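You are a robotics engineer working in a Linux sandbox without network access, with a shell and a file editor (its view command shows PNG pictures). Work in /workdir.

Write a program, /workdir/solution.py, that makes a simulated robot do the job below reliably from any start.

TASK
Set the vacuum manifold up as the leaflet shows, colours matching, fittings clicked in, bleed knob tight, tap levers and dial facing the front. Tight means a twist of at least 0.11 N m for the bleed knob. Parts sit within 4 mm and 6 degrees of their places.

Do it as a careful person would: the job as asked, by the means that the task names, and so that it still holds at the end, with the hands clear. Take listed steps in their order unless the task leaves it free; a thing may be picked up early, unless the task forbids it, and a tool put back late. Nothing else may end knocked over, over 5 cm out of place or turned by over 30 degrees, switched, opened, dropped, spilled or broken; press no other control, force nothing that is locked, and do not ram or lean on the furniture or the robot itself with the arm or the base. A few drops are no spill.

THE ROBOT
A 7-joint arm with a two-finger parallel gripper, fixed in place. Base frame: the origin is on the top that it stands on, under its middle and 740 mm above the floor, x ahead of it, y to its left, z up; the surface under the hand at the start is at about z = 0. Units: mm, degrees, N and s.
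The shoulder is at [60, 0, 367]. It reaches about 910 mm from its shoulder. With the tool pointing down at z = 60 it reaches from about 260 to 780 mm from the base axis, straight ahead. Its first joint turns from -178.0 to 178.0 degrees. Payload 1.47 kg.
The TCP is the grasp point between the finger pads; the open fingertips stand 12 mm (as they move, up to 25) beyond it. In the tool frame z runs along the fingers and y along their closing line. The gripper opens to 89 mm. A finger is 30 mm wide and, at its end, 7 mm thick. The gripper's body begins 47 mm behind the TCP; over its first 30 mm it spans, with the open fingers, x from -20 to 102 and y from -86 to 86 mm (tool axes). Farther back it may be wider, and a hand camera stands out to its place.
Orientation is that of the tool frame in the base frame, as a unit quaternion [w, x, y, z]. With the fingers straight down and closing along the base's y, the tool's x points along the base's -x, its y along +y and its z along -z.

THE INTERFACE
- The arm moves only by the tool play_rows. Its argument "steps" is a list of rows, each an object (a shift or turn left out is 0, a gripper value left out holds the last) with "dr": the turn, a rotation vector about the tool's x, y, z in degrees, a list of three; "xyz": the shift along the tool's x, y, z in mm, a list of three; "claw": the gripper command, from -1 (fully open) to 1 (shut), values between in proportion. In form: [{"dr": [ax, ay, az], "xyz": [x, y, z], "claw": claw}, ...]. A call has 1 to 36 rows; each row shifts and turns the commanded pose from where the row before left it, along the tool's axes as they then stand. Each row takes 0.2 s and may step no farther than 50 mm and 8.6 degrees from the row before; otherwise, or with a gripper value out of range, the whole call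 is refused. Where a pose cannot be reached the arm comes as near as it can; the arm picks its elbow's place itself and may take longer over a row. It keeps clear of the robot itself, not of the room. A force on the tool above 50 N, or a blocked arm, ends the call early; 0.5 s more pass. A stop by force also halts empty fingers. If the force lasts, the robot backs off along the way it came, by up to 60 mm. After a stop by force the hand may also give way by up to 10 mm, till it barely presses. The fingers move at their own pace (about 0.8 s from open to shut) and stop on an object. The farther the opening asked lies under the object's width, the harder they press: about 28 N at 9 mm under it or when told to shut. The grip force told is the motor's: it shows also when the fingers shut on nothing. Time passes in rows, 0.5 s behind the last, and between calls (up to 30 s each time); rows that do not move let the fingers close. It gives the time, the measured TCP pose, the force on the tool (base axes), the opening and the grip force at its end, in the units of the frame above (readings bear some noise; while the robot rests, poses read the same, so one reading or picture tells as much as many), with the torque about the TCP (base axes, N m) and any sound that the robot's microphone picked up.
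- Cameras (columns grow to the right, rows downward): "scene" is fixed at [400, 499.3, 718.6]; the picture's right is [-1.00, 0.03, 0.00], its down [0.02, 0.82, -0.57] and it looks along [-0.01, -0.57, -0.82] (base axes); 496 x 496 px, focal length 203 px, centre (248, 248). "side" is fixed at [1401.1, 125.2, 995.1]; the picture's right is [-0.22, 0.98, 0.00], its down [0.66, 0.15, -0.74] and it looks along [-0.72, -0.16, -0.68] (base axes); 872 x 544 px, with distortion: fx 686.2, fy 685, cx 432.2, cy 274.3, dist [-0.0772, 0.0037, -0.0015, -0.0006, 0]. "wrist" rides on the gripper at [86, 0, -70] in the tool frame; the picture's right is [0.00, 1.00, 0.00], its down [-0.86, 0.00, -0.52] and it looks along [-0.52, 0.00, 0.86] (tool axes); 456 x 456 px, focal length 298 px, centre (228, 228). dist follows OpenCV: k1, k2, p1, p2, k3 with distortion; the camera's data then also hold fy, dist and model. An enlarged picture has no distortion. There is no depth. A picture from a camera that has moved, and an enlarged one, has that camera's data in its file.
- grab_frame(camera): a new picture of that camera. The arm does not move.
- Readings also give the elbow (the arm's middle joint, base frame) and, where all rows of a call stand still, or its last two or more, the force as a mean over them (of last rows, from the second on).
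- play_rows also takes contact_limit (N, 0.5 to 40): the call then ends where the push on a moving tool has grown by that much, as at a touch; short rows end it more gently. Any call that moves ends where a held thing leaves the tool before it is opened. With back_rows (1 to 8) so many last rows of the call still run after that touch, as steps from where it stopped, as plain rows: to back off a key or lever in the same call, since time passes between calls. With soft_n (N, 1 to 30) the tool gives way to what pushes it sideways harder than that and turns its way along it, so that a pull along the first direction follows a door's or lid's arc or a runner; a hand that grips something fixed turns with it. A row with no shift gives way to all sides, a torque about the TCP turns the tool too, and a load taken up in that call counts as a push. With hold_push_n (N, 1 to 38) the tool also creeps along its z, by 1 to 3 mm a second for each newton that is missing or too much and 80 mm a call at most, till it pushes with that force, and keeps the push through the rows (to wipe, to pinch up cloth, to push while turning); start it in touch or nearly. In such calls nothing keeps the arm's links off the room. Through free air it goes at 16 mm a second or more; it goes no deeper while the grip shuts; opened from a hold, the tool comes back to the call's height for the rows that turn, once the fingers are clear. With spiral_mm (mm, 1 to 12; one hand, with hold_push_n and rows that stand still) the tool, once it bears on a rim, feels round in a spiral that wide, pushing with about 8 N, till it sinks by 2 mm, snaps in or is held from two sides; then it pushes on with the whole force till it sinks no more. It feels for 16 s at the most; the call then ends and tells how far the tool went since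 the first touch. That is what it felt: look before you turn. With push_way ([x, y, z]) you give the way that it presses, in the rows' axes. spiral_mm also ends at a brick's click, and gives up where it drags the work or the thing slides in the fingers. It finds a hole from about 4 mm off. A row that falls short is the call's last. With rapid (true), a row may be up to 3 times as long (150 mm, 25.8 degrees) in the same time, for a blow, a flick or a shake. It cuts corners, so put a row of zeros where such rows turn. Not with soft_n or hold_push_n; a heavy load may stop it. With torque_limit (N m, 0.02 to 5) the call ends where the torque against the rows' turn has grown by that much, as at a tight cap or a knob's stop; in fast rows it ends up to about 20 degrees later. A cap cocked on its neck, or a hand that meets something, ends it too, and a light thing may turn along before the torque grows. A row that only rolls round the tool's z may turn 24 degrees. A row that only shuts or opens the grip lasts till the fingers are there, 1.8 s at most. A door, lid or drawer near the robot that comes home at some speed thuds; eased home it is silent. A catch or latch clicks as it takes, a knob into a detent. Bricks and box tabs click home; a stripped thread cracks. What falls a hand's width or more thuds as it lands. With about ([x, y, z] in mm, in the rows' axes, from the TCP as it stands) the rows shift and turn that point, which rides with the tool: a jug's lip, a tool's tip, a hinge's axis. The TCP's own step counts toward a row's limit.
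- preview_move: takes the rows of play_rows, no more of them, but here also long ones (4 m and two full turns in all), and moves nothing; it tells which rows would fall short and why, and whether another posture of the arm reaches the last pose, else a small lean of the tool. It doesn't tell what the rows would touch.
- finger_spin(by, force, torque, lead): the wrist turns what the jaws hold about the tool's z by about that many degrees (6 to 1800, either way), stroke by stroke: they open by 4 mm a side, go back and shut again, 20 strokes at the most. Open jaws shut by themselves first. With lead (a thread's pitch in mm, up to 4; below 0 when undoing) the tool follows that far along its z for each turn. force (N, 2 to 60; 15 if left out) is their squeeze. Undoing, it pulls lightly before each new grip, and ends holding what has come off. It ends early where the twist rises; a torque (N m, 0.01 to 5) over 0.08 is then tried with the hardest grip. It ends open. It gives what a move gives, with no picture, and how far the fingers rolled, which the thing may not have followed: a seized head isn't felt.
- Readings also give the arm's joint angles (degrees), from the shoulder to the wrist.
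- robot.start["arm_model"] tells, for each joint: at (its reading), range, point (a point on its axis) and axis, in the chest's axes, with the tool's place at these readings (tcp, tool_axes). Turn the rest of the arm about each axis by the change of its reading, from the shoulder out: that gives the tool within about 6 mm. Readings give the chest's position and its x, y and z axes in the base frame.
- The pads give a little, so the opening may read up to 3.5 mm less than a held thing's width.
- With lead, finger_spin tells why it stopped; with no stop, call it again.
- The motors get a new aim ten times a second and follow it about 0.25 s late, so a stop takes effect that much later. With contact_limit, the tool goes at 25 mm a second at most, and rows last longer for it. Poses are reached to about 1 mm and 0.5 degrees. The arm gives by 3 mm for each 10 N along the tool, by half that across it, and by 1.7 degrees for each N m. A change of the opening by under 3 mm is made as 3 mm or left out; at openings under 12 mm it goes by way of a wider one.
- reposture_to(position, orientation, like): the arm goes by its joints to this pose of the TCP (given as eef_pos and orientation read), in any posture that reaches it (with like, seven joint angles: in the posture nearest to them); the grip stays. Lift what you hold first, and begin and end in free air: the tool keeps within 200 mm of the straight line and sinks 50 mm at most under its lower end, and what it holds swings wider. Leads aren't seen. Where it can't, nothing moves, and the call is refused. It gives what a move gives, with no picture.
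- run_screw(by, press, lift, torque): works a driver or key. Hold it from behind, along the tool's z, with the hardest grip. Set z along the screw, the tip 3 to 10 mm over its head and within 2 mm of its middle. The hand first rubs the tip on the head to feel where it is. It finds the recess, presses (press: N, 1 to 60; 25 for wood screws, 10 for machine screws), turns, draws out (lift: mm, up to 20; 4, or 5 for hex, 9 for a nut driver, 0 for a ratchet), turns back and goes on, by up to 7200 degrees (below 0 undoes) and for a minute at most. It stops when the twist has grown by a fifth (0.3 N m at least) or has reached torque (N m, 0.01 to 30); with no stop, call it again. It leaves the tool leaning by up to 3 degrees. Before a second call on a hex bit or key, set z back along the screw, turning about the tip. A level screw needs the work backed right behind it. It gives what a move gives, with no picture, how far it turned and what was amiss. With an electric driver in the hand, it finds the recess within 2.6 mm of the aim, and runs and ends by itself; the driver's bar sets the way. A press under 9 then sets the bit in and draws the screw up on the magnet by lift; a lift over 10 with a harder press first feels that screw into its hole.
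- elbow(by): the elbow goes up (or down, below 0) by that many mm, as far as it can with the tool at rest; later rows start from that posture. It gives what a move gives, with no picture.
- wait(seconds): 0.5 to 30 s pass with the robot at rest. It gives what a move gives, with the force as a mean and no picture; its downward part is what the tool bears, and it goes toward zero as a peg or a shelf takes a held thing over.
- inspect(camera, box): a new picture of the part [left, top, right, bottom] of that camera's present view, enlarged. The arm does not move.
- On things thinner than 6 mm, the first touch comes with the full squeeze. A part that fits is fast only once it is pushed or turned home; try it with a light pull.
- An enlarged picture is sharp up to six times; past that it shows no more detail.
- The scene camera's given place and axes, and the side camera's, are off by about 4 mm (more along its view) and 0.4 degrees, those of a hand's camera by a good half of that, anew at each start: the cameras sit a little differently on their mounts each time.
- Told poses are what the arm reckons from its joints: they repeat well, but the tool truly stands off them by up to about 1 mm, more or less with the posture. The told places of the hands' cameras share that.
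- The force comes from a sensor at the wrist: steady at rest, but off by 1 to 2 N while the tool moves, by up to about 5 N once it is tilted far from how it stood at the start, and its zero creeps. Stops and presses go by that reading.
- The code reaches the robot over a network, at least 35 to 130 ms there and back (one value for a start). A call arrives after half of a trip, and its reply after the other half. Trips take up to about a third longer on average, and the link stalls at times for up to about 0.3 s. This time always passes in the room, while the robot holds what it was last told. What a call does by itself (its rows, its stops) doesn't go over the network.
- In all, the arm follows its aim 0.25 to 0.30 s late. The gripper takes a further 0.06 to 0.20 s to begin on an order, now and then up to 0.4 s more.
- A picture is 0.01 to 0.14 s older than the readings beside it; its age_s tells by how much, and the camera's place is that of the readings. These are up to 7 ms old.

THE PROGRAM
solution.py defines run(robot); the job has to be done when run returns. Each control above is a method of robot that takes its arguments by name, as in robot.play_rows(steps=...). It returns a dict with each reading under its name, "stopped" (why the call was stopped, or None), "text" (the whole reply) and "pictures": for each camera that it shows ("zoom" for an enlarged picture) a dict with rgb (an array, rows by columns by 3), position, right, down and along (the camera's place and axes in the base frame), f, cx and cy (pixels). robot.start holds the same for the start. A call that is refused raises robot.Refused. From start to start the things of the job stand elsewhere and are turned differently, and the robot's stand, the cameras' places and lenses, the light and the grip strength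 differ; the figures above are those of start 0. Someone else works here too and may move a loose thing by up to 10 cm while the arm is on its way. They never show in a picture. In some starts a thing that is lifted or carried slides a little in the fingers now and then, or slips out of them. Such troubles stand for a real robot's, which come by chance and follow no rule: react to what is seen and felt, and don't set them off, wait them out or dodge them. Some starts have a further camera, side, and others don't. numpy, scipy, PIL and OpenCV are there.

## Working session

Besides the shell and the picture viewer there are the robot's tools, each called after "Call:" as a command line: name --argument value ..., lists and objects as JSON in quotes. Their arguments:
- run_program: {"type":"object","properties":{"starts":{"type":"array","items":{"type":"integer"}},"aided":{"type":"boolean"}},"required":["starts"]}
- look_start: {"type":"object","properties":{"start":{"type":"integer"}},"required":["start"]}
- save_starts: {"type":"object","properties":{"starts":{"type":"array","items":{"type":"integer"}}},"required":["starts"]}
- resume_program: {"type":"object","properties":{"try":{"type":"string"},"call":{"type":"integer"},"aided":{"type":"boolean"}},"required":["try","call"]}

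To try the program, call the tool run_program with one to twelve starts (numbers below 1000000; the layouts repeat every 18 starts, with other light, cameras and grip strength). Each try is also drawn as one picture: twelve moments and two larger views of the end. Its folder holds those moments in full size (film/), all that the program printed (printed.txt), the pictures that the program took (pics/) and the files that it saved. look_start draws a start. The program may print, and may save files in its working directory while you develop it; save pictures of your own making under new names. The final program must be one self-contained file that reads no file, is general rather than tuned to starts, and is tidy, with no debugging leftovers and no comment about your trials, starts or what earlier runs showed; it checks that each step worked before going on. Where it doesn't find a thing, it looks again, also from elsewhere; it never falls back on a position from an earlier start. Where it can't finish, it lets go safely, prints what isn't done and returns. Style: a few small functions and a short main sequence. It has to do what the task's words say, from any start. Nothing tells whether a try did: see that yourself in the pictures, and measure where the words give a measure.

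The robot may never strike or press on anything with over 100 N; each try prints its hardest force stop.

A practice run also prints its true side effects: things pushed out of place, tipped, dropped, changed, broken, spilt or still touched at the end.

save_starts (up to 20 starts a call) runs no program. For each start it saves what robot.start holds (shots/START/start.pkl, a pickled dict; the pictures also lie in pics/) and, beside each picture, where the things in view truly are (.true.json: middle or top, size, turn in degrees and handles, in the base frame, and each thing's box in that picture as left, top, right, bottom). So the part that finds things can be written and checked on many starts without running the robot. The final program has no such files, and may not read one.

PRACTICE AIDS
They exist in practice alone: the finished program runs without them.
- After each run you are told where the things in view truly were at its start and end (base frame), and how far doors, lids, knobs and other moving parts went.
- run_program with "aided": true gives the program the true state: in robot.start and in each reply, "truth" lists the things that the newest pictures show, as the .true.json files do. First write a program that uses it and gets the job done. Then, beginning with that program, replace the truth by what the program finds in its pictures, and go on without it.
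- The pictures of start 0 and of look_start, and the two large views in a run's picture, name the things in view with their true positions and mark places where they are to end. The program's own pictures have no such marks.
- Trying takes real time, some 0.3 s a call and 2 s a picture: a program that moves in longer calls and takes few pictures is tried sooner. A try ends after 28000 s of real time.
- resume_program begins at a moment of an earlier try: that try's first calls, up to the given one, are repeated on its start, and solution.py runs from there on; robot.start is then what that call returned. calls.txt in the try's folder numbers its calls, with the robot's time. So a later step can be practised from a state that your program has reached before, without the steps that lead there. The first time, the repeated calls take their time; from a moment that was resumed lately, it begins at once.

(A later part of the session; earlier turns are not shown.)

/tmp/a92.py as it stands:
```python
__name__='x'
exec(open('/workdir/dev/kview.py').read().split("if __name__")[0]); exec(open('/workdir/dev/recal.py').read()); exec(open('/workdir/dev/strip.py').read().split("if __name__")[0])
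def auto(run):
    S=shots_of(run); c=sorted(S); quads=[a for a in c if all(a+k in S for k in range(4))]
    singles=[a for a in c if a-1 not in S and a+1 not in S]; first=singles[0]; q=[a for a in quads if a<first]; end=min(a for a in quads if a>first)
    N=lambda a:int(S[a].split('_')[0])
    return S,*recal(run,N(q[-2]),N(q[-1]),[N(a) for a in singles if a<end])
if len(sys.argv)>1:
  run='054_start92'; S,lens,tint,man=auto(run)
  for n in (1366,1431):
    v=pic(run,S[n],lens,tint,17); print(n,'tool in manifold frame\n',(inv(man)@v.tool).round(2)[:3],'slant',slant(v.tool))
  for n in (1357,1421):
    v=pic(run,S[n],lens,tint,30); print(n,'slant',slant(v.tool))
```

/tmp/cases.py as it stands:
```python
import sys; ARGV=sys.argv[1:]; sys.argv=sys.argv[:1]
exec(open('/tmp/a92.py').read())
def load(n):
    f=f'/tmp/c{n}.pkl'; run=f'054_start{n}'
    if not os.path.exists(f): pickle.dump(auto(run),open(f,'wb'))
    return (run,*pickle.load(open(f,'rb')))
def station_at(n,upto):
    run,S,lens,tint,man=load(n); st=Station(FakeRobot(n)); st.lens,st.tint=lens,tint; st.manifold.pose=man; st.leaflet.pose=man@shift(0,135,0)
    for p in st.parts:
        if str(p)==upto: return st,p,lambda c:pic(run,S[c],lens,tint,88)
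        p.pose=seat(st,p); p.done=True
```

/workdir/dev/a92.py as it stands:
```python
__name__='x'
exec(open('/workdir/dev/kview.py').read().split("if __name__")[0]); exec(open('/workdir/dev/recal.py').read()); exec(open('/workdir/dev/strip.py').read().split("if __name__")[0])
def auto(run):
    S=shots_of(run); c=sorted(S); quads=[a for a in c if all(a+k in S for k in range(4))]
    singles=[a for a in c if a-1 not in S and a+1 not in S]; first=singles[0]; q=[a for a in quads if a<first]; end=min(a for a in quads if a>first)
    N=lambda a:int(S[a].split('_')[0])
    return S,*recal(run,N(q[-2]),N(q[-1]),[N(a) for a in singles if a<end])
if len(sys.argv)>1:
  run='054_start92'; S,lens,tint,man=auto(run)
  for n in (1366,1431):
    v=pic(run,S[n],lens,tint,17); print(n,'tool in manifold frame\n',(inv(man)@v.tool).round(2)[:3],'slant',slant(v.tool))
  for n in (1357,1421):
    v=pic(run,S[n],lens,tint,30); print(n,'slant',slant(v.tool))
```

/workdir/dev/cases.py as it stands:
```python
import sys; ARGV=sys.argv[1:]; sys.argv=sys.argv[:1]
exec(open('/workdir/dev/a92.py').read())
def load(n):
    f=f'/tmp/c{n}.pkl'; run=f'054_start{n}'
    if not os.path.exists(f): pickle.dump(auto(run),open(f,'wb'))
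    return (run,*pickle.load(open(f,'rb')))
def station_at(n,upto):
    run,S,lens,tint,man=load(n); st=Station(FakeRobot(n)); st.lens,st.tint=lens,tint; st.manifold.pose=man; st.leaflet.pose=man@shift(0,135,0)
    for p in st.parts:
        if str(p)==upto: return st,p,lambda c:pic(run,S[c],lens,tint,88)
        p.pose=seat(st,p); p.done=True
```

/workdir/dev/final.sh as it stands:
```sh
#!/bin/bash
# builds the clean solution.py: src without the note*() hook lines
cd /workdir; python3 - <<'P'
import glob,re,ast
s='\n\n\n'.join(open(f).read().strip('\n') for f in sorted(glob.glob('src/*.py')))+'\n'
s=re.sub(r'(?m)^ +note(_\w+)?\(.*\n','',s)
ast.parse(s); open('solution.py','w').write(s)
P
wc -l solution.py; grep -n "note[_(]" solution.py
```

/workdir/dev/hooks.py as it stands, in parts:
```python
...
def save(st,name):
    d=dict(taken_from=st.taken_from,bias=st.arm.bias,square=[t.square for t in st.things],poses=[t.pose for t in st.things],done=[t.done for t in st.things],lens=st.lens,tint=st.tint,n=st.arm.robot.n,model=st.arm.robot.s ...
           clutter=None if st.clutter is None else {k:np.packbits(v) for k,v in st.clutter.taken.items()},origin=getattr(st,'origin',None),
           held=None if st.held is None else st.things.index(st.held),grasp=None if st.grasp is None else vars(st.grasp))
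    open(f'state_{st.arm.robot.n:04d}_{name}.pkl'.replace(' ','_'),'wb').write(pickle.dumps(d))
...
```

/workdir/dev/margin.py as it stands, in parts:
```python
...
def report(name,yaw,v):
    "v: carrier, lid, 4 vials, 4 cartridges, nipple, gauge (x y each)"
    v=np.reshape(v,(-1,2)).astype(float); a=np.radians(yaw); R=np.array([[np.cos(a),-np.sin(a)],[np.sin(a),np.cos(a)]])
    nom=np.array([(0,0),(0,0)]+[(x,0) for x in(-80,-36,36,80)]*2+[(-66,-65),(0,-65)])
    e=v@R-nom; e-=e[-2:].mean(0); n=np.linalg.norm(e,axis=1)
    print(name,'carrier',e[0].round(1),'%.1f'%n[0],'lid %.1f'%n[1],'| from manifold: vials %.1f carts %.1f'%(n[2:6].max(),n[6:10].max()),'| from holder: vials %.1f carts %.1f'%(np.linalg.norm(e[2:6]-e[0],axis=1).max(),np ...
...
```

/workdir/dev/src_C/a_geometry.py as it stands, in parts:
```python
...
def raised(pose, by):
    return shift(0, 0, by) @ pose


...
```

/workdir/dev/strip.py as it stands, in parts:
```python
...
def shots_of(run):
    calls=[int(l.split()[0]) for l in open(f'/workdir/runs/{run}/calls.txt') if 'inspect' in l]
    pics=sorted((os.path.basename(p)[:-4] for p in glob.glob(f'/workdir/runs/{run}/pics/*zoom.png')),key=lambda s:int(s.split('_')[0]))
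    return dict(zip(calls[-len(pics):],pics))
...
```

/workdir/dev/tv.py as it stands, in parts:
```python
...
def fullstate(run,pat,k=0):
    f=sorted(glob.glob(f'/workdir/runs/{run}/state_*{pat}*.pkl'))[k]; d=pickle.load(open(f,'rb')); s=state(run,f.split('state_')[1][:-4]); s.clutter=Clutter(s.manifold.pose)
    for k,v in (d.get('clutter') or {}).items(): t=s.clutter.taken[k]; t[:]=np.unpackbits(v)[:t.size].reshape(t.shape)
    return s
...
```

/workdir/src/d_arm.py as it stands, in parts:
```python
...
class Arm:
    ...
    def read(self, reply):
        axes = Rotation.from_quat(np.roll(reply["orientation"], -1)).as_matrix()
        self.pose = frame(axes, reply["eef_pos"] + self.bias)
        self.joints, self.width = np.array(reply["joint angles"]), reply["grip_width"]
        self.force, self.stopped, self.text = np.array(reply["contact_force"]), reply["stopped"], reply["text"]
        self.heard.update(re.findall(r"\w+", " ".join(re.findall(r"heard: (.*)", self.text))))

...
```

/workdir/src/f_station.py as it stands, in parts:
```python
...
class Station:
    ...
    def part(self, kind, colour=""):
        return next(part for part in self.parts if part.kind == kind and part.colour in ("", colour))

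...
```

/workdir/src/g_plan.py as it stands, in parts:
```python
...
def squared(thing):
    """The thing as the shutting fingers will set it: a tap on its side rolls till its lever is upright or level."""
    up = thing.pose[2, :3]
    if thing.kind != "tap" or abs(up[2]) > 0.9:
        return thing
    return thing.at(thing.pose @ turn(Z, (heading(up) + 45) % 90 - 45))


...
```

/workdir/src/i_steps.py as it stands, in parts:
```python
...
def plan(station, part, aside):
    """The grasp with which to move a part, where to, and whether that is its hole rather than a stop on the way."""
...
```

```bash
cd /workdir; bash dev/final.sh; python3 dev/lint.py; cat /tmp/t3.py | head -30; export OMP_NUM_THREADS=1; cat > /tmp/t12.py <<'E'
exec(open('/workdir/dev/cases.py').read())
R='058_start102'; st=fullstate(R,'red_tap'); k=st.part('tap','red'); k.handled=True
f=sorted(glob.glob(f'/workdir/runs/{R}/k*hover_red_tap.pkl'))[-1]
d,vs,t=K(f); k.pose=squared(t).pose; print(k.pose.round(2))
for z in (None,6.3):
    if z: k.pose=raised(k.pose,z-k.pose[2,3])
    t0=time.time(); g,p,direct=plan(st,k,False); print(direct,g and g.width,None if p is None else p[:3,3].round(1),time.time()-t0)
E
timeout 300 python3 -u /tmp/t12.py
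```

```text
1941 solution.py
once only ['run', '__str__']
undefined {'tries'}
attrs never read set()
176 functions; longest [(26, 'find_edges'), (26, 'outline_samples'), (27, 'tighten'), (30, 'likeness'), (33, 'fit')]
exec(open('/tmp/cases.py').read())
for n,name,pairs in ((102,'knob',((420,424),(430,434))),(87,'nipple',((630,636),(642,647))),(93,'yellow cartridge',((1287,1294),)),(93,'yellow cartridge',((1320,1326),)),(96,'knob',((406,413),))):
    st,k,P=station_at(n,name); k.handled=True; st.clutter=Clutter(st.manifold.pose)
    vs=[P(c) for p in pairs for c in p]
    for v in vs[:2]: v.colour_blind=n!=96
    st.look_over=lambda *a,**kw: vs[2:]
    t0=time.time(); got=st.find_stray(k,vs[:2]); t1=time.time()
    print(n,len(got),'in hole',in_hole(st,k),'%.1fs'%(t1-t0))
    g,place,direct=plan(st,k,False)
    if g is None: print('   NO PLAN %.1fs'%(time.time()-t1)); continue
    note_plan(type('S',(),dict(arm=type('A',(),dict(robot=type('R',(),dict(n=0)))),manifold=st.manifold)),k,g,place,direct); print('   tool in part',g.tool[:3,3].round(1),'%.1fs'%(time.time()-t1))
[[  -0.     -0.      1.    377.93]
 [  -0.      1.      0.   -314.22]
 [  -1.     -0.     -0.      4.55]
 [   0.      0.      0.      1.  ]]
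False 22 [ 378.6 -315.5    6.3] 8.913793802261353
True 22 [459.7   9.3 111.9] 1.187053918838501
```

```bash
cd /workdir; cp solution.py dev/final_D.py; rm -rf dev/src_D; cp -r src dev/src_D
```

```text
(no output)
```

Call:
run_program --starts '[100,101,103,104,106,107,109,110,111,112,113,114]'

```text
start 100: the program ran to its end; ended at 2521 s after 1512 calls; force stops 0; side effects: none; picture: runs/059_start100/film.png
truly, at the start (base frame, mm): vial carrier middle [95.0, 314.0, 38.0], turned 86.0 degrees; manifold lid middle [209.0, 236.0, 22.0], turned 90.0 degrees; red vial middle [377.0, 379.0, 30.0], turned -71.0 degrees; yellow vial middle [624.0, 375.0, 30.0], turned -143.0 degrees; green vial middle [511.0, 389.0, 30.0], turned -71.0 degrees; blue vial middle [618.0, -4.0, 30.0], turned -177.0 degrees; red tap middle [650.0, 311.0, 28.0], turned 0.0 degrees; red cartridge middle [557.0, 112.0, 9.0], turned 107.0 degrees; yellow tap middle [650.0, 259.0, 28.0], turned 0.0 degrees; yellow cartridge middle [697.0, 376.0, 9.0], turned -157.0 degrees; green tap middle [650.0, 207.0, 28.0], turned 0.0 degrees; green cartridge middle [690.0, 127.0, 9.0], turned 120.0 degrees; blue tap middle [650.0, 155.0, 28.0], turned 0.0 degrees; blue cartridge middle [440.0, 381.0, 9.0], turned 156.0 degrees; brass hose nipple middle [518.0, 345.0, 8.0], turned 149.0 degrees; small dial gauge middle [647.0, 93.0, 11.0], turned 68.0 degrees
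truly, at the end (base frame, mm): vial carrier middle [400.0, 282.0, 55.0], turned 180.0 degrees; manifold lid middle [398.0, 282.0, 99.0], turned 0.0 degrees; red vial middle [320.0, 282.0, 51.0], turned -34.0 degrees; yellow vial middle [364.0, 282.0, 51.0], turned -96.0 degrees; green vial middle [435.0, 282.0, 51.0], turned -26.0 degrees; blue vial middle [480.0, 282.0, 51.0], turned -88.0 degrees; red tap middle [318.0, 278.0, 130.0], turned 0.0 degrees; red cartridge middle [318.0, 282.0, 175.0], turned 75.0 degrees; yellow tap middle [362.0, 277.0, 130.0], turned 1.0 degrees; yellow cartridge middle [362.0, 282.0, 175.0], turned 53.0 degrees; green tap middle [435.0, 277.0, 130.0], turned 1.0 degrees; green cartridge middle [434.0, 282.0, 175.0], turned 74.0 degrees; blue tap middle [478.0, 277.0, 130.0], turned 0.0 degrees; blue cartridge middle [478.0, 282.0, 175.0], turned 98.0 degrees; brass hose nipple middle [334.0, 217.0, 45.0], turned -60.0 degrees; small dial gauge middle [400.0, 217.0, 53.0], turned 0.0 degrees
The manifold is set up.

start 101: the program ran to its end; ended at 2890 s after 1734 calls; force stops 0; side effects: none; picture: runs/059_start101/film.png
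truly, at the start (base frame, mm): vial carrier middle [44.0, 384.0, 38.0], turned 93.0 degrees; manifold lid middle [165.0, 216.0, 22.0], turned 91.0 degrees; red vial middle [366.0, 378.0, 30.0], turned -54.0 degrees; yellow vial middle [583.0, 103.0, 30.0], turned 18.0 degrees; green vial middle [738.0, 142.0, 30.0], turned 108.0 degrees; blue vial middle [460.0, 30.0, 30.0], turned 7.0 degrees; red tap middle [604.0, 313.0, 28.0], turned 2.0 degrees; red cartridge middle [475.0, 357.0, 9.0], turned -7.0 degrees; yellow tap middle [575.0, 264.0, 7.0], turned 172.0 degrees; yellow cartridge middle [762.0, 274.0, 9.0], turned 154.0 degrees; green tap middle [607.0, 209.0, 28.0], turned 2.0 degrees; green cartridge middle [628.0, 388.0, 9.0], turned -143.0 degrees; blue tap middle [608.0, 157.0, 28.0], turned 2.0 degrees; blue cartridge middle [717.0, 297.0, 9.0], turned -77.0 degrees; brass hose nipple middle [394.0, 81.0, 8.0], turned -149.0 degrees; small dial gauge middle [523.0, 28.0, 11.0], turned -128.0 degrees
truly, at the end (base frame, mm): vial carrier middle [349.0, 282.0, 55.0], turned 180.0 degrees; manifold lid middle [349.0, 281.0, 99.0], turned 0.0 degrees; red vial middle [269.0, 282.0, 51.0], turned -21.0 degrees; yellow vial middle [313.0, 282.0, 51.0], turned 90.0 degrees; green vial middle [385.0, 283.0, 51.0], turned -165.0 degrees; blue vial middle [429.0, 281.0, 51.0], turned 91.0 degrees; red tap middle [268.0, 277.0, 130.0], turned -1.0 degrees; red cartridge middle [269.0, 282.0, 175.0], turned 7.0 degrees; yellow tap middle [312.0, 277.0, 130.0], turned -1.0 degrees; yellow cartridge middle [313.0, 282.0, 175.0], turned 8.0 degrees; green tap middle [385.0, 276.0, 130.0], turned 0.0 degrees; green cartridge middle [384.0, 281.0, 175.0],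 turned 82.0 degrees; blue tap middle [429.0, 276.0, 130.0], turned 0.0 degrees; blue cartridge middle [428.0, 280.0, 175.0], turned 38.0 degrees; brass hose nipple middle [284.0, 217.0, 45.0], turned -87.0 degrees; small dial gauge middle [350.0, 217.0, 53.0], turned 0.0 degrees
Setback: the fingers did not shut on the carrier as they should.
The manifold is set up.

start 103: the program ran to its end; ended at 2524 s after 1558 calls; force stops 2, the hardest at 52 N; side effects: none; picture: runs/059_start103/film.png
truly, at the start (base frame, mm): vial carrier middle [212.0, 137.0, 38.0], turned 36.0 degrees; manifold lid middle [295.0, 89.0, 22.0], turned 47.0 degrees; red vial middle [409.0, 83.0, 30.0], turned 86.0 degrees; yellow vial middle [692.0, -333.0, 30.0], turned 43.0 degrees; green vial middle [754.0, -360.0, 30.0], turned 62.0 degrees; blue vial middle [590.0, -51.0, 30.0], turned 177.0 degrees; red tap middle [658.0, -178.0, 28.0], turned -43.0 degrees; red cartridge middle [772.0, -197.0, 9.0], turned -12.0 degrees; yellow tap middle [623.0, -217.0, 28.0], turned -43.0 degrees; yellow cartridge middle [412.0, -272.0, 9.0], turned 57.0 degrees; green tap middle [588.0, -255.0, 28.0], turned -43.0 degrees; green cartridge middle [498.0, -417.0, 8.0], turned 109.0 degrees; blue tap middle [528.0, -322.0, 7.0], turned 48.0 degrees; blue cartridge middle [747.0, -272.0, 9.0], turned 76.0 degrees; brass hose nipple middle [442.0, -227.0, 8.0], turned 78.0 degrees; small dial gauge middle [534.0, -1.0, 11.0], turned -43.0 degrees
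truly, at the end (base frame, mm): vial carrier middle [447.0, -48.0, 55.0], turned -45.0 degrees; manifold lid middle [446.0, -46.0, 99.0], turned -45.0 degrees; red vial middle [391.0, 8.0, 51.0], turned 113.0 degrees; yellow vial middle [423.0, -22.0, 51.0], turned -159.0 degrees; green vial middle [472.0, -73.0, 51.0], turned -47.0 degrees; blue vial middle [503.0, -104.0, 51.0], turned -122.0 degrees; red tap middle [386.0, 7.0, 130.0], turned -44.0 degrees; red cartridge middle [389.0, 11.0, 175.0], turned 14.0 degrees; yellow tap middle [417.0, -24.0, 130.0], turned -45.0 degrees; yellow cartridge middle [420.0, -21.0, 175.0], turned 7.0 degrees; green tap middle [468.0, -75.0, 130.0], turned -45.0 degrees; green cartridge middle [471.0, -72.0, 175.0], turned 8.0 degrees; blue tap middle [499.0, -106.0, 130.0], turned -44.0 degrees; blue cartridge middle [502.0, -103.0, 175.0], turned -23.0 degrees; brass hose nipple middle [354.0, -47.0, 45.0], turned -102.0 degrees; small dial gauge middle [400.0, -93.0, 53.0], turned -45.0 degrees
The manifold is set up.

start 104: the program ran to its end; ended at 2461 s after 1573 calls; force stops 0; side effects: none; picture: runs/059_start104/film.png
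truly, at the start (base frame, mm): vial carrier middle [253.0, -760.0, 38.0], turned -179.0 degrees; manifold lid middle [167.0, -653.0, 22.0], turned 177.0 degrees; red vial middle [-116.0, -185.0, 30.0], turned 43.0 degrees; yellow vial middle [301.0, -13.0, 30.0], turned 153.0 degrees; green vial middle [24.0, -343.0, 30.0], turned 138.0 degrees; blue vial middle [258.0, -587.0, 30.0], turned 41.0 degrees; red tap middle [58.0, -191.0, 28.0], turned 89.0 degrees; red cartridge middle [338.0, -381.0, 9.0], turned 77.0 degrees; yellow tap middle [110.0, -192.0, 28.0], turned 89.0 degrees; yellow cartridge middle [292.0, -180.0, 9.0], turned 95.0 degrees; green tap middle [162.0, -193.0, 28.0], turned 89.0 degrees; green cartridge middle [259.0, -22.0, 9.0], turned 57.0 degrees; blue tap middle [214.0, -194.0, 28.0], turned 89.0 degrees; blue cartridge middle [255.0, -213.0, 9.0], turned -119.0 degrees; brass hose nipple middle [294.0, -344.0, 8.0], turned 156.0 degrees; small dial gauge middle [378.0, -518.0, 11.0], turned 166.0 degrees
truly, at the end (base frame, mm): vial carrier middle [119.0, -451.0, 55.0], turned 90.0 degrees; manifold lid middle [118.0, -450.0, 99.0], turned 90.0 degrees; red vial middle [120.0, -531.0, 51.0], turned 169.0 degrees; yellow vial middle [119.0, -487.0, 51.0], turned 155.0 degrees; green vial middle [119.0, -415.0, 51.0], turned -92.0 degrees; blue vial middle [119.0, -370.0, 51.0], turned 112.0 degrees; red tap middle [123.0, -530.0, 130.0], turned 89.0 degrees; red cartridge middle [118.0, -530.0, 175.0], turned -166.0 degrees; yellow tap middle [123.0, -486.0, 130.0], turned 90.0 degrees; yellow cartridge middle [118.0, -486.0, 175.0], turned 127.0 degrees; green tap middle [123.0, -414.0, 130.0], turned 89.0 degrees; green cartridge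 middle [118.0, -414.0, 175.0], turned -8.0 degrees; blue tap middle [124.0, -370.0, 130.0], turned 88.0 degrees; blue cartridge middle [119.0, -369.0, 175.0], turned 0.0 degrees; brass hose nipple middle [183.0, -516.0, 45.0], turned -42.0 degrees; small dial gauge middle [183.0, -450.0, 53.0], turned 90.0 degrees
Setback: the manifold is not where it was.
Setback: the manifold is not where it was.
Setback: the manifold is not where it was.
Setback: the red vial is nowhere to be seen.
The manifold is set up.

start 106: the program ran to its end; ended at 2900 s after 1803 calls; force stops 0; side effects: none; picture: runs/059_start106/film.png
truly, at the start (base frame, mm): vial carrier middle [131.0, 331.0, 38.0], turned 87.0 degrees; manifold lid middle [213.0, 242.0, 22.0], turned 96.0 degrees; red vial middle [583.0, 435.0, 30.0], turned -21.0 degrees; yellow vial middle [426.0, 57.0, 30.0], turned -92.0 degrees; green vial middle [488.0, 80.0, 30.0], turned -146.0 degrees; blue vial middle [787.0, 398.0, 30.0], turned 110.0 degrees; red tap middle [661.0, 255.0, 28.0], turned -3.0 degrees; red cartridge middle [796.0, 338.0, 9.0], turned -37.0 degrees; yellow tap middle [659.0, 203.0, 28.0], turned -3.0 degrees; yellow cartridge middle [654.0, 318.0, 8.0], turned 42.0 degrees; green tap middle [656.0, 151.0, 28.0], turned -3.0 degrees; green cartridge middle [542.0, 426.0, 9.0], turned -2.0 degrees; blue tap middle [653.0, 99.0, 28.0], turned -3.0 degrees; blue cartridge middle [798.0, 239.0, 9.0], turned 2.0 degrees; brass hose nipple middle [430.0, 423.0, 8.0], turned -168.0 degrees; small dial gauge middle [387.0, 126.0, 11.0], turned -63.0 degrees
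truly, at the end (base frame, mm): vial carrier middle [400.0, 332.0, 55.0], turned -180.0 degrees; manifold lid middle [400.0, 332.0, 99.0], turned 0.0 degrees; red vial middle [320.0, 332.0, 51.0], turned 36.0 degrees; yellow vial middle [365.0, 331.0, 51.0], turned -8.0 degrees; green vial middle [435.0, 333.0, 51.0], turned -69.0 degrees; blue vial middle [480.0, 332.0, 51.0], turned -111.0 degrees; red tap middle [320.0, 327.0, 130.0], turned 0.0 degrees; red cartridge middle [320.0, 332.0, 175.0], turned 52.0 degrees; yellow tap middle [364.0, 327.0, 130.0], turned 0.0 degrees; yellow cartridge middle [364.0, 332.0, 175.0], turned 41.0 degrees; green tap middle [436.0, 328.0, 130.0], turned 1.0 degrees; green cartridge middle [436.0, 332.0, 175.0], turned 52.0 degrees; blue tap middle [480.0, 328.0, 130.0], turned 2.0 degrees; blue cartridge middle [480.0, 332.0, 175.0], turned 104.0 degrees; brass hose nipple middle [334.0, 267.0, 45.0], turned 45.0 degrees; small dial gauge middle [400.0, 267.0, 53.0], turned 1.0 degrees
Setback: the nipple does not go in.
Setback: the fingers did not shut on the nipple as they should.
The manifold is set up.

start 107: the program ran to its end; ended at 2538 s after 1565 calls; force stops 0; side effects: none; picture: runs/059_start107/film.png
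truly, at the start (base frame, mm): vial carrier middle [-8.0, 308.0, 38.0], turned 93.0 degrees; manifold lid middle [116.0, 297.0, 22.0], turned 90.0 degrees; red vial middle [571.0, 132.0, 30.0], turned 34.0 degrees; yellow vial middle [581.0, 485.0, 30.0], turned 129.0 degrees; green vial middle [399.0, 194.0, 30.0], turned 20.0 degrees; blue vial middle [498.0, 66.0, 30.0], turned 17.0 degrees; red tap middle [536.0, 356.0, 28.0], turned 1.0 degrees; red cartridge middle [652.0, 231.0, 9.0], turned -93.0 degrees; yellow tap middle [537.0, 304.0, 28.0], turned 1.0 degrees; yellow cartridge middle [658.0, 432.0, 9.0], turned 0.0 degrees; green tap middle [538.0, 252.0, 28.0], turned 1.0 degrees; green cartridge middle [697.0, 275.0, 9.0], turned -178.0 degrees; blue tap middle [539.0, 200.0, 28.0], turned 1.0 degrees; blue cartridge middle [438.0, 103.0, 9.0], turned 87.0 degrees; brass hose nipple middle [262.0, 422.0, 8.0], turned -77.0 degrees; small dial gauge middle [326.0, 146.0, 11.0], turned 57.0 degrees
truly, at the end (base frame, mm): vial carrier middle [299.0, 332.0, 55.0], turned 0.0 degrees; manifold lid middle [298.0, 330.0, 99.0], turned 0.0 degrees; red vial middle [218.0, 333.0, 51.0], turned 111.0 degrees; yellow vial middle [263.0, 333.0, 51.0], turned -179.0 degrees; green vial middle [334.0, 333.0, 51.0], turned 78.0 degrees; blue vial middle [379.0, 333.0, 51.0], turned 93.0 degrees; red tap middle [218.0, 325.0, 130.0], turned -1.0 degrees; red cartridge middle [218.0, 330.0, 175.0], turned 83.0 degrees; yellow tap middle [262.0, 325.0, 130.0], turned -1.0 degrees; yellow cartridge middle [262.0, 330.0, 175.0], turned 94.0 degrees; green tap middle [334.0, 325.0, 130.0], turned 0.0 degrees; green cartridge middle [334.0, 330.0, 175.0], turned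 38.0 degrees; blue tap middle [378.0, 325.0, 130.0], turned 0.0 degrees; blue cartridge middle [378.0, 330.0, 175.0], turned 75.0 degrees; brass hose nipple middle [234.0, 267.0, 45.0], turned -91.0 degrees; small dial gauge middle [300.0, 267.0, 53.0], turned 0.0 degrees
The manifold is set up.

start 109: the program ran to its end; ended at 2359 s after 1441 calls; force stops 4, the hardest at 50 N; side effects: none; picture: runs/059_start109/film.png
truly, at the start (base frame, mm): vial carrier middle [268.0, 253.0, 38.0], turned 51.0 degrees; manifold lid middle [293.0, 132.0, 22.0], turned 48.0 degrees; red vial middle [520.0, 61.0, 30.0], turned -35.0 degrees; yellow vial middle [793.0, -235.0, 30.0], turned 6.0 degrees; green vial middle [570.0, 14.0, 30.0], turned -136.0 degrees; blue vial middle [320.0, -213.0, 30.0], turned -61.0 degrees; red tap middle [620.0, -186.0, 28.0], turned -41.0 degrees; red cartridge middle [382.0, -157.0, 9.0], turned 108.0 degrees; yellow tap middle [585.0, -225.0, 28.0], turned -41.0 degrees; yellow cartridge middle [449.0, -157.0, 9.0], turned 161.0 degrees; green tap middle [551.0, -264.0, 28.0], turned -41.0 degrees; green cartridge middle [743.0, -125.0, 9.0], turned -84.0 degrees; blue tap middle [520.0, -338.0, 11.0], turned 88.0 degrees; blue cartridge middle [451.0, -269.0, 9.0], turned 74.0 degrees; brass hose nipple middle [423.0, 143.0, 8.0], turned -117.0 degrees; small dial gauge middle [284.0, -99.0, 11.0], turned -111.0 degrees
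truly, at the end (base frame, mm): vial carrier middle [448.0, 23.0, 55.0], turned 135.0 degrees; manifold lid middle [448.0, 24.0, 99.0], turned -45.0 degrees; red vial middle [391.0, 80.0, 51.0], turned -5.0 degrees; yellow vial middle [422.0, 49.0, 51.0], turned -148.0 degrees; green vial middle [473.0, -2.0, 51.0], turned -83.0 degrees; blue vial middle [504.0, -32.0, 51.0], turned 28.0 degrees; red tap middle [388.0, 77.0, 130.0], turned -45.0 degrees; red cartridge middle [391.0, 81.0, 175.0], turned 45.0 degrees; yellow tap middle [419.0, 46.0, 130.0], turned -45.0 degrees; yellow cartridge middle [422.0, 50.0, 175.0], turned 45.0 degrees; green tap middle [470.0, -4.0, 130.0], turned -45.0 degrees; green cartridge middle [473.0, -1.0, 175.0], turned 15.0 degrees; blue tap middle [501.0, -36.0, 130.0], turned -45.0 degrees; blue cartridge middle [504.0, -32.0, 175.0], turned 45.0 degrees; brass hose nipple middle [355.0, 25.0, 45.0], turned -100.0 degrees; small dial gauge middle [402.0, -21.0, 53.0], turned -45.0 degrees
Setback: the hand was held up (stopped in row 6: the held thing left the tool; the commanded pose is now the measured one).
The manifold is set up.

start 110: the program ran to its end; ended at 2451 s after 1500 calls; force stops 1, the hardest at 50 N; side effects: none; picture: runs/059_start110/film.png
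truly, at the start (base frame, mm): vial carrier middle [87.0, 299.0, 38.0], turned 90.0 degrees; manifold lid middle [213.0, 279.0, 22.0], turned 90.0 degrees; red vial middle [802.0, 267.0, 30.0], turned 94.0 degrees; yellow vial middle [388.0, 436.0, 30.0], turned -166.0 degrees; green vial middle [632.0, 421.0, 30.0], turned -87.0 degrees; blue vial middle [534.0, 413.0, 30.0], turned 101.0 degrees; red tap middle [658.0, 337.0, 28.0], turned -2.0 degrees; red cartridge middle [518.0, 125.0, 8.0], turned 123.0 degrees; yellow tap middle [656.0, 285.0, 28.0], turned -2.0 degrees; yellow cartridge middle [775.0, 431.0, 9.0], turned 17.0 degrees; green tap middle [654.0, 233.0, 28.0], turned -2.0 degrees; green cartridge middle [571.0, 100.0, 8.0], turned -108.0 degrees; blue tap middle [618.0, 162.0, 7.0], turned 94.0 degrees; blue cartridge middle [702.0, 138.0, 14.0], turned -68.0 degrees; brass hose nipple middle [400.0, 132.0, 8.0], turned 63.0 degrees; small dial gauge middle [470.0, 424.0, 11.0], turned 61.0 degrees
truly, at the end (base frame, mm): vial carrier middle [401.0, 331.0, 55.0], turned 180.0 degrees; manifold lid middle [399.0, 329.0, 99.0], turned 0.0 degrees; red vial middle [320.0, 331.0, 51.0], turned 22.0 degrees; yellow vial middle [365.0, 331.0, 51.0], turned -134.0 degrees; green vial middle [437.0, 331.0, 51.0], turned -32.0 degrees; blue vial middle [480.0, 331.0, 51.0], turned 151.0 degrees; red tap middle [319.0, 324.0, 130.0], turned -1.0 degrees; red cartridge middle [319.0, 329.0, 175.0], turned 127.0 degrees; yellow tap middle [363.0, 324.0, 130.0], turned -1.0 degrees; yellow cartridge middle [363.0, 329.0, 175.0], turned 90.0 degrees; green tap middle [435.0, 324.0, 130.0], turned 0.0 degrees; green cartridge middle [435.0, 328.0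, 175.0], turned 67.0 degrees; blue tap middle [479.0, 323.0, 130.0], turned 1.0 degrees; blue cartridge middle [479.0, 328.0, 175.0], turned 67.0 degrees; brass hose nipple middle [334.0, 266.0, 45.0], turned -61.0 degrees; small dial gauge middle [400.0, 266.0, 53.0], turned 0.0 degrees
Setback: the fingers did not shut on the knob as they should.
The manifold is set up.

start 111: the program ran to its end; ended at 2768 s after 1661 calls; force stops 0; side effects: none; picture: runs/059_start111/film.png
truly, at the start (base frame, mm): vial carrier middle [102.0, 284.0, 38.0], turned 85.0 degrees; manifold lid middle [192.0, 279.0, 22.0], turned 91.0 degrees; red vial middle [533.0, 62.0, 30.0], turned -31.0 degrees; yellow vial middle [762.0, 377.0, 30.0], turned -135.0 degrees; green vial middle [569.0, 366.0, 30.0], turned -69.0 degrees; blue vial middle [337.0, 79.0, 30.0], turned -8.0 degrees; red tap middle [644.0, 306.0, 28.0], turned 3.0 degrees; red cartridge middle [756.0, 27.0, 9.0], turned -19.0 degrees; yellow tap middle [647.0, 255.0, 28.0], turned 3.0 degrees; yellow cartridge middle [791.0, 125.0, 14.0], turned -10.0 degrees; green tap middle [649.0, 203.0, 28.0], turned 3.0 degrees; green cartridge middle [798.0, 77.0, 14.0], turned -93.0 degrees; blue tap middle [652.0, 151.0, 28.0], turned 3.0 degrees; blue cartridge middle [430.0, 398.0, 9.0], turned 135.0 degrees; brass hose nipple middle [612.0, 40.0, 8.0], turned -4.0 degrees; small dial gauge middle [404.0, 71.0, 11.0], turned 124.0 degrees
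truly, at the end (base frame, mm): vial carrier middle [399.0, 281.0, 55.0], turned 0.0 degrees; manifold lid middle [401.0, 280.0, 99.0], turned 0.0 degrees; red vial middle [319.0, 281.0, 51.0], turned 53.0 degrees; yellow vial middle [364.0, 282.0, 51.0], turned -15.0 degrees; green vial middle [436.0, 282.0, 51.0], turned -17.0 degrees; blue vial middle [481.0, 282.0, 51.0], turned 68.0 degrees; red tap middle [321.0, 274.0, 130.0], turned -1.0 degrees; red cartridge middle [321.0, 279.0, 175.0], turned 89.0 degrees; yellow tap middle [365.0, 275.0, 130.0], turned 1.0 degrees; yellow cartridge middle [365.0, 279.0, 175.0], turned 155.0 degrees; green tap middle [437.0, 275.0, 130.0], turned 0.0 degrees; green cartridge middle [437.0, 279.0, 175.0], turned 98.0 degrees; blue tap middle [481.0, 275.0, 130.0], turned 1.0 degrees; blue cartridge middle [481.0, 280.0, 175.0], turned 82.0 degrees; brass hose nipple middle [334.0, 217.0, 45.0], turned -91.0 degrees; small dial gauge middle [400.0, 217.0, 53.0], turned 0.0 degrees
Setback: the yellow cartridge does not stand in its hole.
Setback: the hand was held up (stopped in row 3: the held thing left the tool; the commanded pose is now the measured one).
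The manifold is set up.

start 112: the program ran to its end; ended at 2772 s after 1636 calls; force stops 1, the hardest at 50 N; side effects: none; picture: runs/059_start112/film.png
truly, at the start (base frame, mm): vial carrier middle [89.0, 281.0, 38.0], turned 90.0 degrees; manifold lid middle [201.0, 329.0, 22.0], turned 81.0 degrees; red vial middle [513.0, 77.0, 30.0], turned 41.0 degrees; yellow vial middle [600.0, 71.0, 30.0], turned -61.0 degrees; green vial middle [399.0, 411.0, 30.0], turned 57.0 degrees; blue vial middle [750.0, 126.0, 30.0], turned 27.0 degrees; red tap middle [638.0, 364.0, 28.0], turned 3.0 degrees; red cartridge middle [540.0, 186.0, 15.0], turned -178.0 degrees; yellow tap middle [641.0, 312.0, 28.0], turned 3.0 degrees; yellow cartridge middle [808.0, 307.0, 9.0], turned -34.0 degrees; green tap middle [644.0, 260.0, 28.0], turned 3.0 degrees; green cartridge middle [642.0, 159.0, 9.0], turned 49.0 degrees; blue tap middle [647.0, 208.0, 28.0], turned 3.0 degrees; blue cartridge middle [516.0, 142.0, 9.0], turned 21.0 degrees; brass hose nipple middle [410.0, 107.0, 8.0], turned -83.0 degrees; small dial gauge middle [493.0, 428.0, 11.0], turned -22.0 degrees
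truly, at the end (base frame, mm): vial carrier middle [399.0, 332.0, 55.0], turned 0.0 degrees; manifold lid middle [399.0, 332.0, 99.0], turned 0.0 degrees; red vial middle [319.0, 332.0, 51.0], turned 124.0 degrees; yellow vial middle [364.0, 332.0, 51.0], turned 19.0 degrees; green vial middle [436.0, 332.0, 51.0], turned 81.0 degrees; blue vial middle [481.0, 331.0, 51.0], turned 112.0 degrees; red tap middle [318.0, 327.0, 130.0], turned -1.0 degrees; red cartridge middle [318.0, 332.0, 175.0], turned 112.0 degrees; yellow tap middle [363.0, 327.0, 130.0], turned 1.0 degrees; yellow cartridge middle [362.0, 332.0, 175.0], turned 77.0 degrees; green tap middle [434.0, 327.0, 130.0], turned 0.0 degrees; green cartridge middle [434.0, 331.0, 175.0], turned 90.0 degrees; blue tap middle [478.0, 326.0, 130.0], turned 0.0 degrees; blue cartridge middle [478.0, 331.0, 175.0], turned 37.0 degrees; brass hose nipple middle [334.0, 267.0, 45.0], turned -104.0 degrees; small dial gauge middle [400.0, 266.0, 53.0], turned 0.0 degrees
Setback: the fingers did not shut on the gauge as they should.
Setback: the hand was held up (stopped in row 3: the held thing left the tool; the commanded pose is now the measured one).
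The manifold is set up.

start 113: the program ran to its end; ended at 2999 s after 1799 calls; force stops 1, the hardest at 51 N; side effects: none; picture: runs/059_start113/film.png
truly, at the start (base frame, mm): vial carrier middle [255.0, 30.0, 38.0], turned 47.0 degrees; manifold lid middle [382.0, 48.0, 22.0], turned 44.0 degrees; red vial middle [761.0, -402.0, 30.0], turned 36.0 degrees; yellow vial middle [740.0, -155.0, 30.0], turned -141.0 degrees; green vial middle [590.0, -453.0, 30.0], turned -10.0 degrees; blue vial middle [600.0, -38.0, 30.0], turned 60.0 degrees; red tap middle [749.0, -232.0, 28.0], turned -43.0 degrees; red cartridge middle [440.0, -318.0, 9.0], turned -46.0 degrees; yellow tap middle [714.0, -270.0, 28.0], turned -43.0 degrees; yellow cartridge middle [656.0, -39.0, 9.0], turned 177.0 degrees; green tap middle [679.0, -308.0, 28.0], turned -43.0 degrees; green cartridge middle [552.0, -453.0, 9.0], turned -146.0 degrees; blue tap middle [643.0, -346.0, 28.0], turned -43.0 degrees; blue cartridge middle [693.0, -104.0, 9.0], turned 164.0 degrees; brass hose nipple middle [686.0, -71.0, 8.0], turned 48.0 degrees; small dial gauge middle [421.0, -367.0, 11.0], turned -23.0 degrees
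truly, at the end (base frame, mm): vial carrier middle [552.0, -84.0, 55.0], turned 136.0 degrees; manifold lid middle [551.0, -84.0, 99.0], turned -44.0 degrees; red vial middle [495.0, -27.0, 51.0], turned -76.0 degrees; yellow vial middle [526.0, -59.0, 51.0], turned -101.0 degrees; green vial middle [578.0, -108.0, 51.0], turned 68.0 degrees; blue vial middle [609.0, -140.0, 51.0], turned 81.0 degrees; red tap middle [491.0, -32.0, 130.0], turned -43.0 degrees; red cartridge middle [494.0, -28.0, 175.0], turned 23.0 degrees; yellow tap middle [522.0, -63.0, 130.0], turned -43.0 degrees; yellow cartridge middle [526.0, -59.0, 175.0], turned -6.0 degrees; green tap middle [574.0, -113.0, 130.0], turned -44.0 degrees; green cartridge middle [577.0, -110.0, 175.0], turned -74.0 degrees; blue tap middle [605.0, -144.0, 130.0], turned -44.0 degrees; blue cartridge middle [608.0, -140.0, 175.0], turned 129.0 degrees; brass hose nipple middle [459.0, -84.0, 45.0], turned -105.0 degrees; small dial gauge middle [506.0, -130.0, 53.0], turned -44.0 degrees
Setback: the carrier has moved.
Setback: there is no clear way to go.
Setback: the red vial does not go in.
The manifold is set up.

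start 114: the program ran to its end; ended at 2502 s after 1570 calls; force stops 2, the hardest at 50 N; side effects: none; picture: runs/059_start114/film.png
truly, at the start (base frame, mm): vial carrier middle [306.0, 151.0, 38.0], turned 34.0 degrees; manifold lid middle [387.0, 99.0, 22.0], turned 42.0 degrees; red vial middle [737.0, -130.0, 30.0], turned -111.0 degrees; yellow vial middle [781.0, -419.0, 30.0], turned -43.0 degrees; green vial middle [687.0, -91.0, 30.0], turned -169.0 degrees; blue vial middle [509.0, -264.0, 30.0], turned -34.0 degrees; red tap middle [707.0, -191.0, 28.0], turned -44.0 degrees; red cartridge middle [806.0, -306.0, 9.0], turned 132.0 degrees; yellow tap middle [671.0, -229.0, 28.0], turned -44.0 degrees; yellow cartridge middle [617.0, -52.0, 9.0], turned -55.0 degrees; green tap middle [635.0, -266.0, 28.0], turned -44.0 degrees; green cartridge middle [628.0, -390.0, 9.0], turned 127.0 degrees; blue tap middle [598.0, -303.0, 28.0], turned -44.0 degrees; blue cartridge middle [515.0, -342.0, 9.0], turned 16.0 degrees; brass hose nipple middle [389.0, -310.0, 8.0], turned -145.0 degrees; small dial gauge middle [368.0, -209.0, 11.0], turned 65.0 degrees
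truly, at the end (base frame, mm): vial carrier middle [518.0, -47.0, 55.0], turned 135.0 degrees; manifold lid middle [517.0, -47.0, 99.0], turned -45.0 degrees; red vial middle [462.0, 9.0, 51.0], turned -61.0 degrees; yellow vial middle [493.0, -22.0, 51.0], turned 80.0 degrees; green vial middle [544.0, -73.0, 51.0], turned -121.0 degrees; blue vial middle [575.0, -104.0, 51.0], turned 77.0 degrees; red tap middle [457.0, 6.0, 130.0], turned -44.0 degrees; red cartridge middle [460.0, 10.0, 175.0], turned 37.0 degrees; yellow tap middle [488.0, -25.0, 130.0], turned -41.0 degrees; yellow cartridge middle [491.0, -21.0, 175.0], turned 53.0 degrees; green tap middle [539.0, -76.0, 130.0], turned -45.0 degrees; green cartridge middle [542.0, -72.0, 175.0], turned 9.0 degrees; blue tap middle [570.0, -107.0, 130.0], turned -44.0 degrees; blue cartridge middle [572.0, -103.0, 175.0], turned 45.0 degrees; brass hose nipple middle [425.0, -47.0, 45.0], turned -135.0 degrees; small dial gauge middle [471.0, -94.0, 53.0], turned -45.0 degrees
The manifold is set up.
```

```bash
cd /workdir; cmp solution.py dev/final_D.py && echo same; cat dev/margin.py; ls runs/059_start100; ls runs/059_start100/film; head -c 1500 runs/059_start100/printed.txt; grep -n finger_spin runs/059_start100/calls.txt | tail -3
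```

```text
same
import numpy as np
def report(name,yaw,v):
    "v: carrier, lid, 4 vials, 4 cartridges, nipple, gauge (x y each)"
    v=np.reshape(v,(-1,2)).astype(float); a=np.radians(yaw); R=np.array([[np.cos(a),-np.sin(a)],[np.sin(a),np.cos(a)]])
    nom=np.array([(0,0),(0,0)]+[(x,0) for x in(-80,-36,36,80)]*2+[(-66,-65),(0,-65)])
    e=v@R-nom; e-=e[-2:].mean(0); n=np.linalg.norm(e,axis=1)
    print(name,'carrier',e[0].round(1),'%.1f'%n[0],'lid %.1f'%n[1],'| from manifold: vials %.1f carts %.1f'%(n[2:6].max(),n[6:10].max()),'| from holder: vials %.1f carts %.1f'%(np.linalg.norm(e[2:6]-e[0],axis=1).max(),np.linalg.norm(e[6:10]-e[1],axis=1).max()))
if __name__=='__main__':
  report(74,0,[399,330,399,331,318,328,363,329,436,330,479,330,319,331,363,331,435,331,479,331,334,266,400,267])
  report(75,0,[399,279,401,282,318,279,362,280,435,279,479,278,321,282,365,282,437,282,481,281,334,217,400,217])
  report(76,0,[399,329,399,332,319,330,363,328,435,329,479,329,319,332,363,332,435,331,479,331,334,267,400,267])
  report(77,-45,[554,-84,552,-83,497,-28,528,-59,580,-109,611,-141,496,-26,527,-58,577,-109,608,-140,460,-82,507,-129])
  report(78,-45,[516,-48,517,-48,460,9,491,-22,541,-73,573,-104,461,9,492,-22,542,-73,574,-105,425,-48,471,-94])
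  report(79,-45,[518,-119,518,-120,462,-63,493,-94,544,-146,575,-176,462,-63,493,-94,544,-145,575,-176,425,-119,472,-165])
  report(84,-45,[514,-49,516,-47,458,8,489,-23,540,-75,570,-106,460,10,491,-22,541,-73,572,-104,425,-47,471,-94])
  report(90,180,[499,-232,499,-231,578,-233,535,-233,463,-232,418,-233,579,-231,535,-231,463,-231,419,-231,566,-167,500,-167])
  report(80,-135,[519,190,518,188,576,247,544,216,493,165,462,133,574,245,543,214,492,163,461,132,518,282,472,235])
  report(81,0,[349,283,349,280,268,283,312,282,384,283,429,283,269,280,313,280,385,280,428,280,284,217,350,217])
calls.txt
film
film.png
pics
printed.txt
solution.py
00_0s.png
01_54s.png
02_143s.png
03_253s.png
04_394s.png
05_604s.png
06_882s.png
07_1086s.png
08_1341s.png
09_1739s.png
10_2153s.png
11_2521s.png
The manifold is set up.
482:482 936.0 s finger_spin
484:484 949.9 s finger_spin
486:486 962.8 s finger_spin
```

View /workdir/runs/059_start113/film.png

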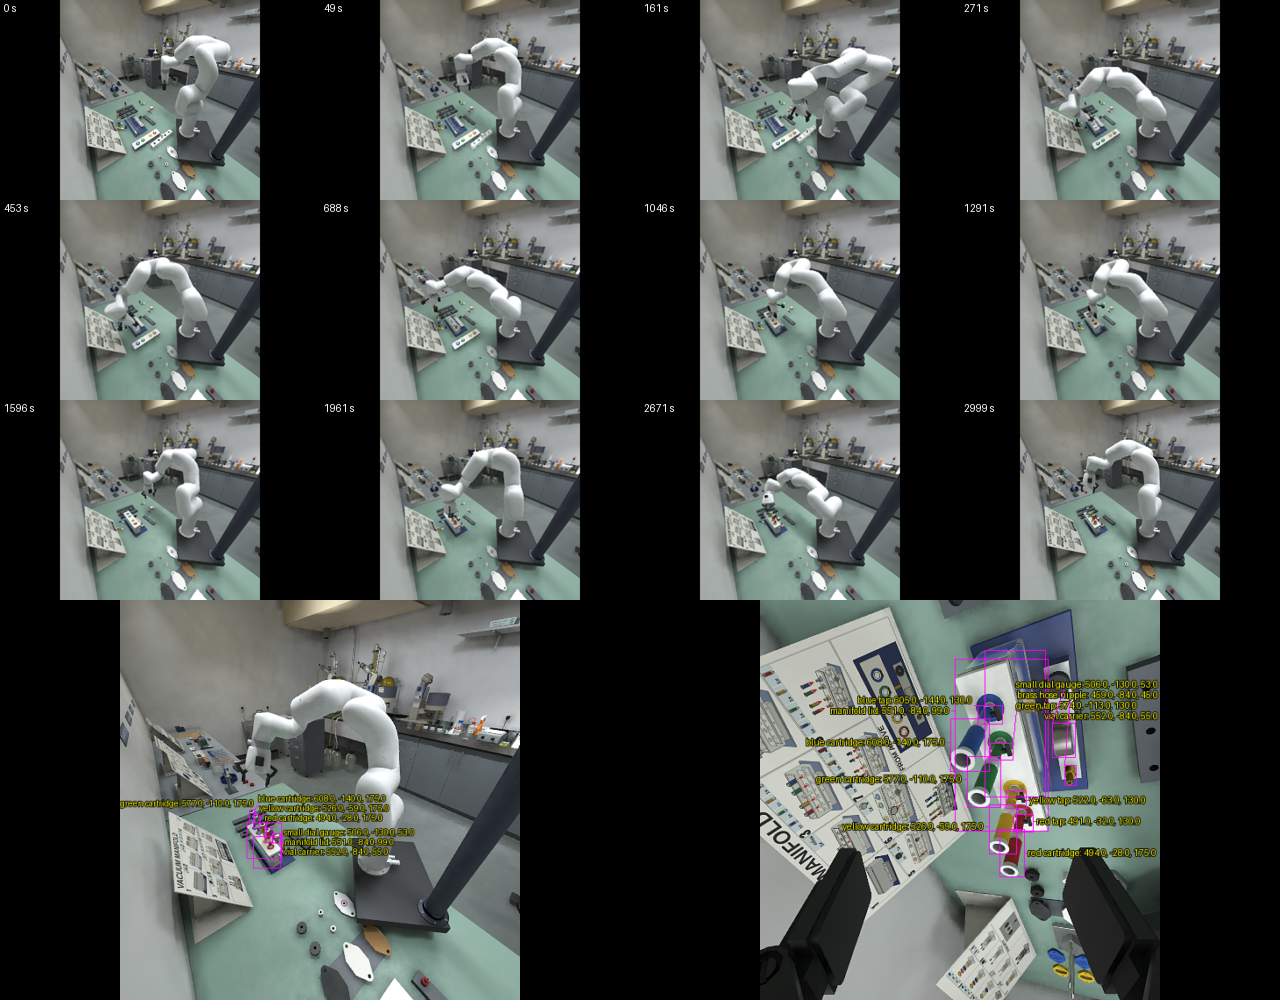

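```bash
cd /workdir; export OMP_NUM_THREADS=1; cat > /tmp/t13.py <<'E'
exec(open('/workdir/dev/cases.py').read())
exec(open('/workdir/dev/margin.py').read())
T={100:(0,[400,282,398,282,320,282,364,282,435,282,480,282,318,282,362,282,434,282,478,282,334,217,400,217]),
101:(0,[349,282,349,281,269,282,313,282,385,283,429,281,269,282,313,282,384,281,428,280,284,217,350,217]),
103:(-45,[447,-48,446,-46,391,8,423,-22,472,-73,503,-104,389,11,420,-21,471,-72,502,-103,354,-47,400,-93]),
104:(90,[119,-451,118,-450,120,-531,119,-487,119,-415,119,-370,118,-530,118,-486,118,-414,119,-369,183,-516,183,-450]),
106:(0,[400,332,400,332,320,332,365,331,435,333,480,332,320,332,364,332,436,332,480,332,334,267,400,267]),
107:(0,[299,332,298,330,218,333,263,333,334,333,379,333,218,330,262,330,334,330,378,330,234,267,300,267]),
109:(-45,[448,23,448,24,391,80,422,49,473,-2,504,-32,391,81,422,50,473,-1,504,-32,355,25,402,-21]),
110:(0,[401,331,399,329,320,331,365,331,437,331,480,331,319,329,363,329,435,328,479,328,334,266,400,266]),
111:(0,[399,281,401,280,319,281,364,282,436,282,481,282,321,279,365,279,437,279,481,280,334,217,400,217]),
112:(0,[399,332,399,332,319,332,364,332,436,332,481,331,318,332,362,332,434,331,478,331,334,267,400,266]),
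113:(-44.3,[552,-84,551,-84,495,-27,526,-59,578,-108,609,-140,494,-28,526,-59,577,-110,608,-140,459,-84,506,-130]),
114:(-45,[518,-47,517,-47,462,9,493,-22,544,-73,575,-104,460,10,491,-21,542,-72,572,-103,425,-47,471,-94])}
from PIL import Image
ims=[]
for n,(yaw,v) in T.items():
    report(n,yaw,v); run=f'059_start{n}'
    sp=[(int(l.split()[0]),float(l.split()[1])) for l in open(f'/workdir/runs/{run}/calls.txt') if 'finger_spin' in l]
    S=shots_of(run); c=[k for k in sorted(S) if k>sp[-1][0]][:2]
    print('    strokes',len(sp),'last stroke times',np.diff([t for _,t in sp])[-4:].round(1))
    for k in c:
        im=np.array(Image.open(f'/workdir/runs/{run}/pics/{S[k]}.png').convert('RGB')); im=cv2.resize(im,(230,230),interpolation=cv2.INTER_AREA)
        cv2.putText(im,str(n),(4,16),0,.6,(255,0,255),2); ims.append(im)
Image.fromarray(np.vstack([np.hstack(ims[i:i+6]) for i in range(0,24,6)])).save('/tmp/knobs.png')
E
python3 -u /tmp/t13.py
```

```text
100 carrier [0. 0.] 0.0 lid 2.0 | from manifold: vials 1.0 carts 2.0 | from holder: vials 1.0 carts 0.0
    strokes 49 last stroke times [ 7.8  7.6 13.9 12.9]
101 carrier [-1.  0.] 1.0 lid 1.4 | from manifold: vials 1.4 carts 2.8 | from holder: vials 1.0 carts 1.4
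    strokes 49 last stroke times [ 7.8  7.9 14.1 13.2]
103 carrier [0.9 0.1] 0.9 lid 1.4 | from manifold: vials 2.2 carts 1.9 | from holder: vials 1.6 carts 0.7
    strokes 49 last stroke times [ 7.7  7.7 13.6 12.7]
104 carrier [-1. -1.] 1.4 lid 0.0 | from manifold: vials 2.2 carts 1.4 | from holder: vials 1.0 carts 1.4
    strokes 49 last stroke times [ 7.7  7.8 13.8 13. ]
106 carrier [0. 0.] 0.0 lid 0.0 | from manifold: vials 1.4 carts 0.0 | from holder: vials 1.4 carts 0.0
    strokes 49 last stroke times [ 7.4  7.6 14.4 13.1]
107 carrier [-1.  0.] 1.0 lid 2.8 | from manifold: vials 2.2 carts 2.8 | from holder: vials 1.4 carts 0.0
    strokes 49 last stroke times [ 7.7  7.4 13.7 12.6]
109 carrier [ 1.3 -1. ] 1.6 lid 0.7 | from manifold: vials 1.2 carts 0.4 | from holder: vials 1.7 carts 0.8
    strokes 49 last stroke times [ 7.8  7.5 14.2 12.9]
110 carrier [1. 0.] 1.0 lid 2.2 | from manifold: vials 1.0 carts 3.2 | from holder: vials 1.0 carts 1.0
    strokes 50 last stroke times [ 7.9  7.5 13.9 12.7]
111 carrier [-1. -1.] 1.4 lid 2.2 | from manifold: vials 1.4 carts 3.2 | from holder: vials 2.2 carts 1.0
    strokes 49 last stroke times [ 7.8  7.9 13.9 12.7]
112 carrier [-1.   0.5] 1.1 lid 1.1 | from manifold: vials 1.1 carts 2.1 | from holder: vials 2.2 carts 1.4
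    strokes 49 last stroke times [ 7.9  7.8 13.7 12.9]
113 carrier [0.7 0. ] 0.7 lid 0.7 | from manifold: vials 1.0 carts 1.4 | from holder: vials 1.2 carts 0.9
    strokes 49 last stroke times [ 7.5  7.6 13.9 12.7]
114 carrier [-0.1  1.1] 1.1 lid 0.9 | from manifold: vials 1.3 carts 2.4 | from holder: vials 0.8 carts 1.7
    strokes 49 last stroke times [ 7.5  8.2 13.4 12.5]
```

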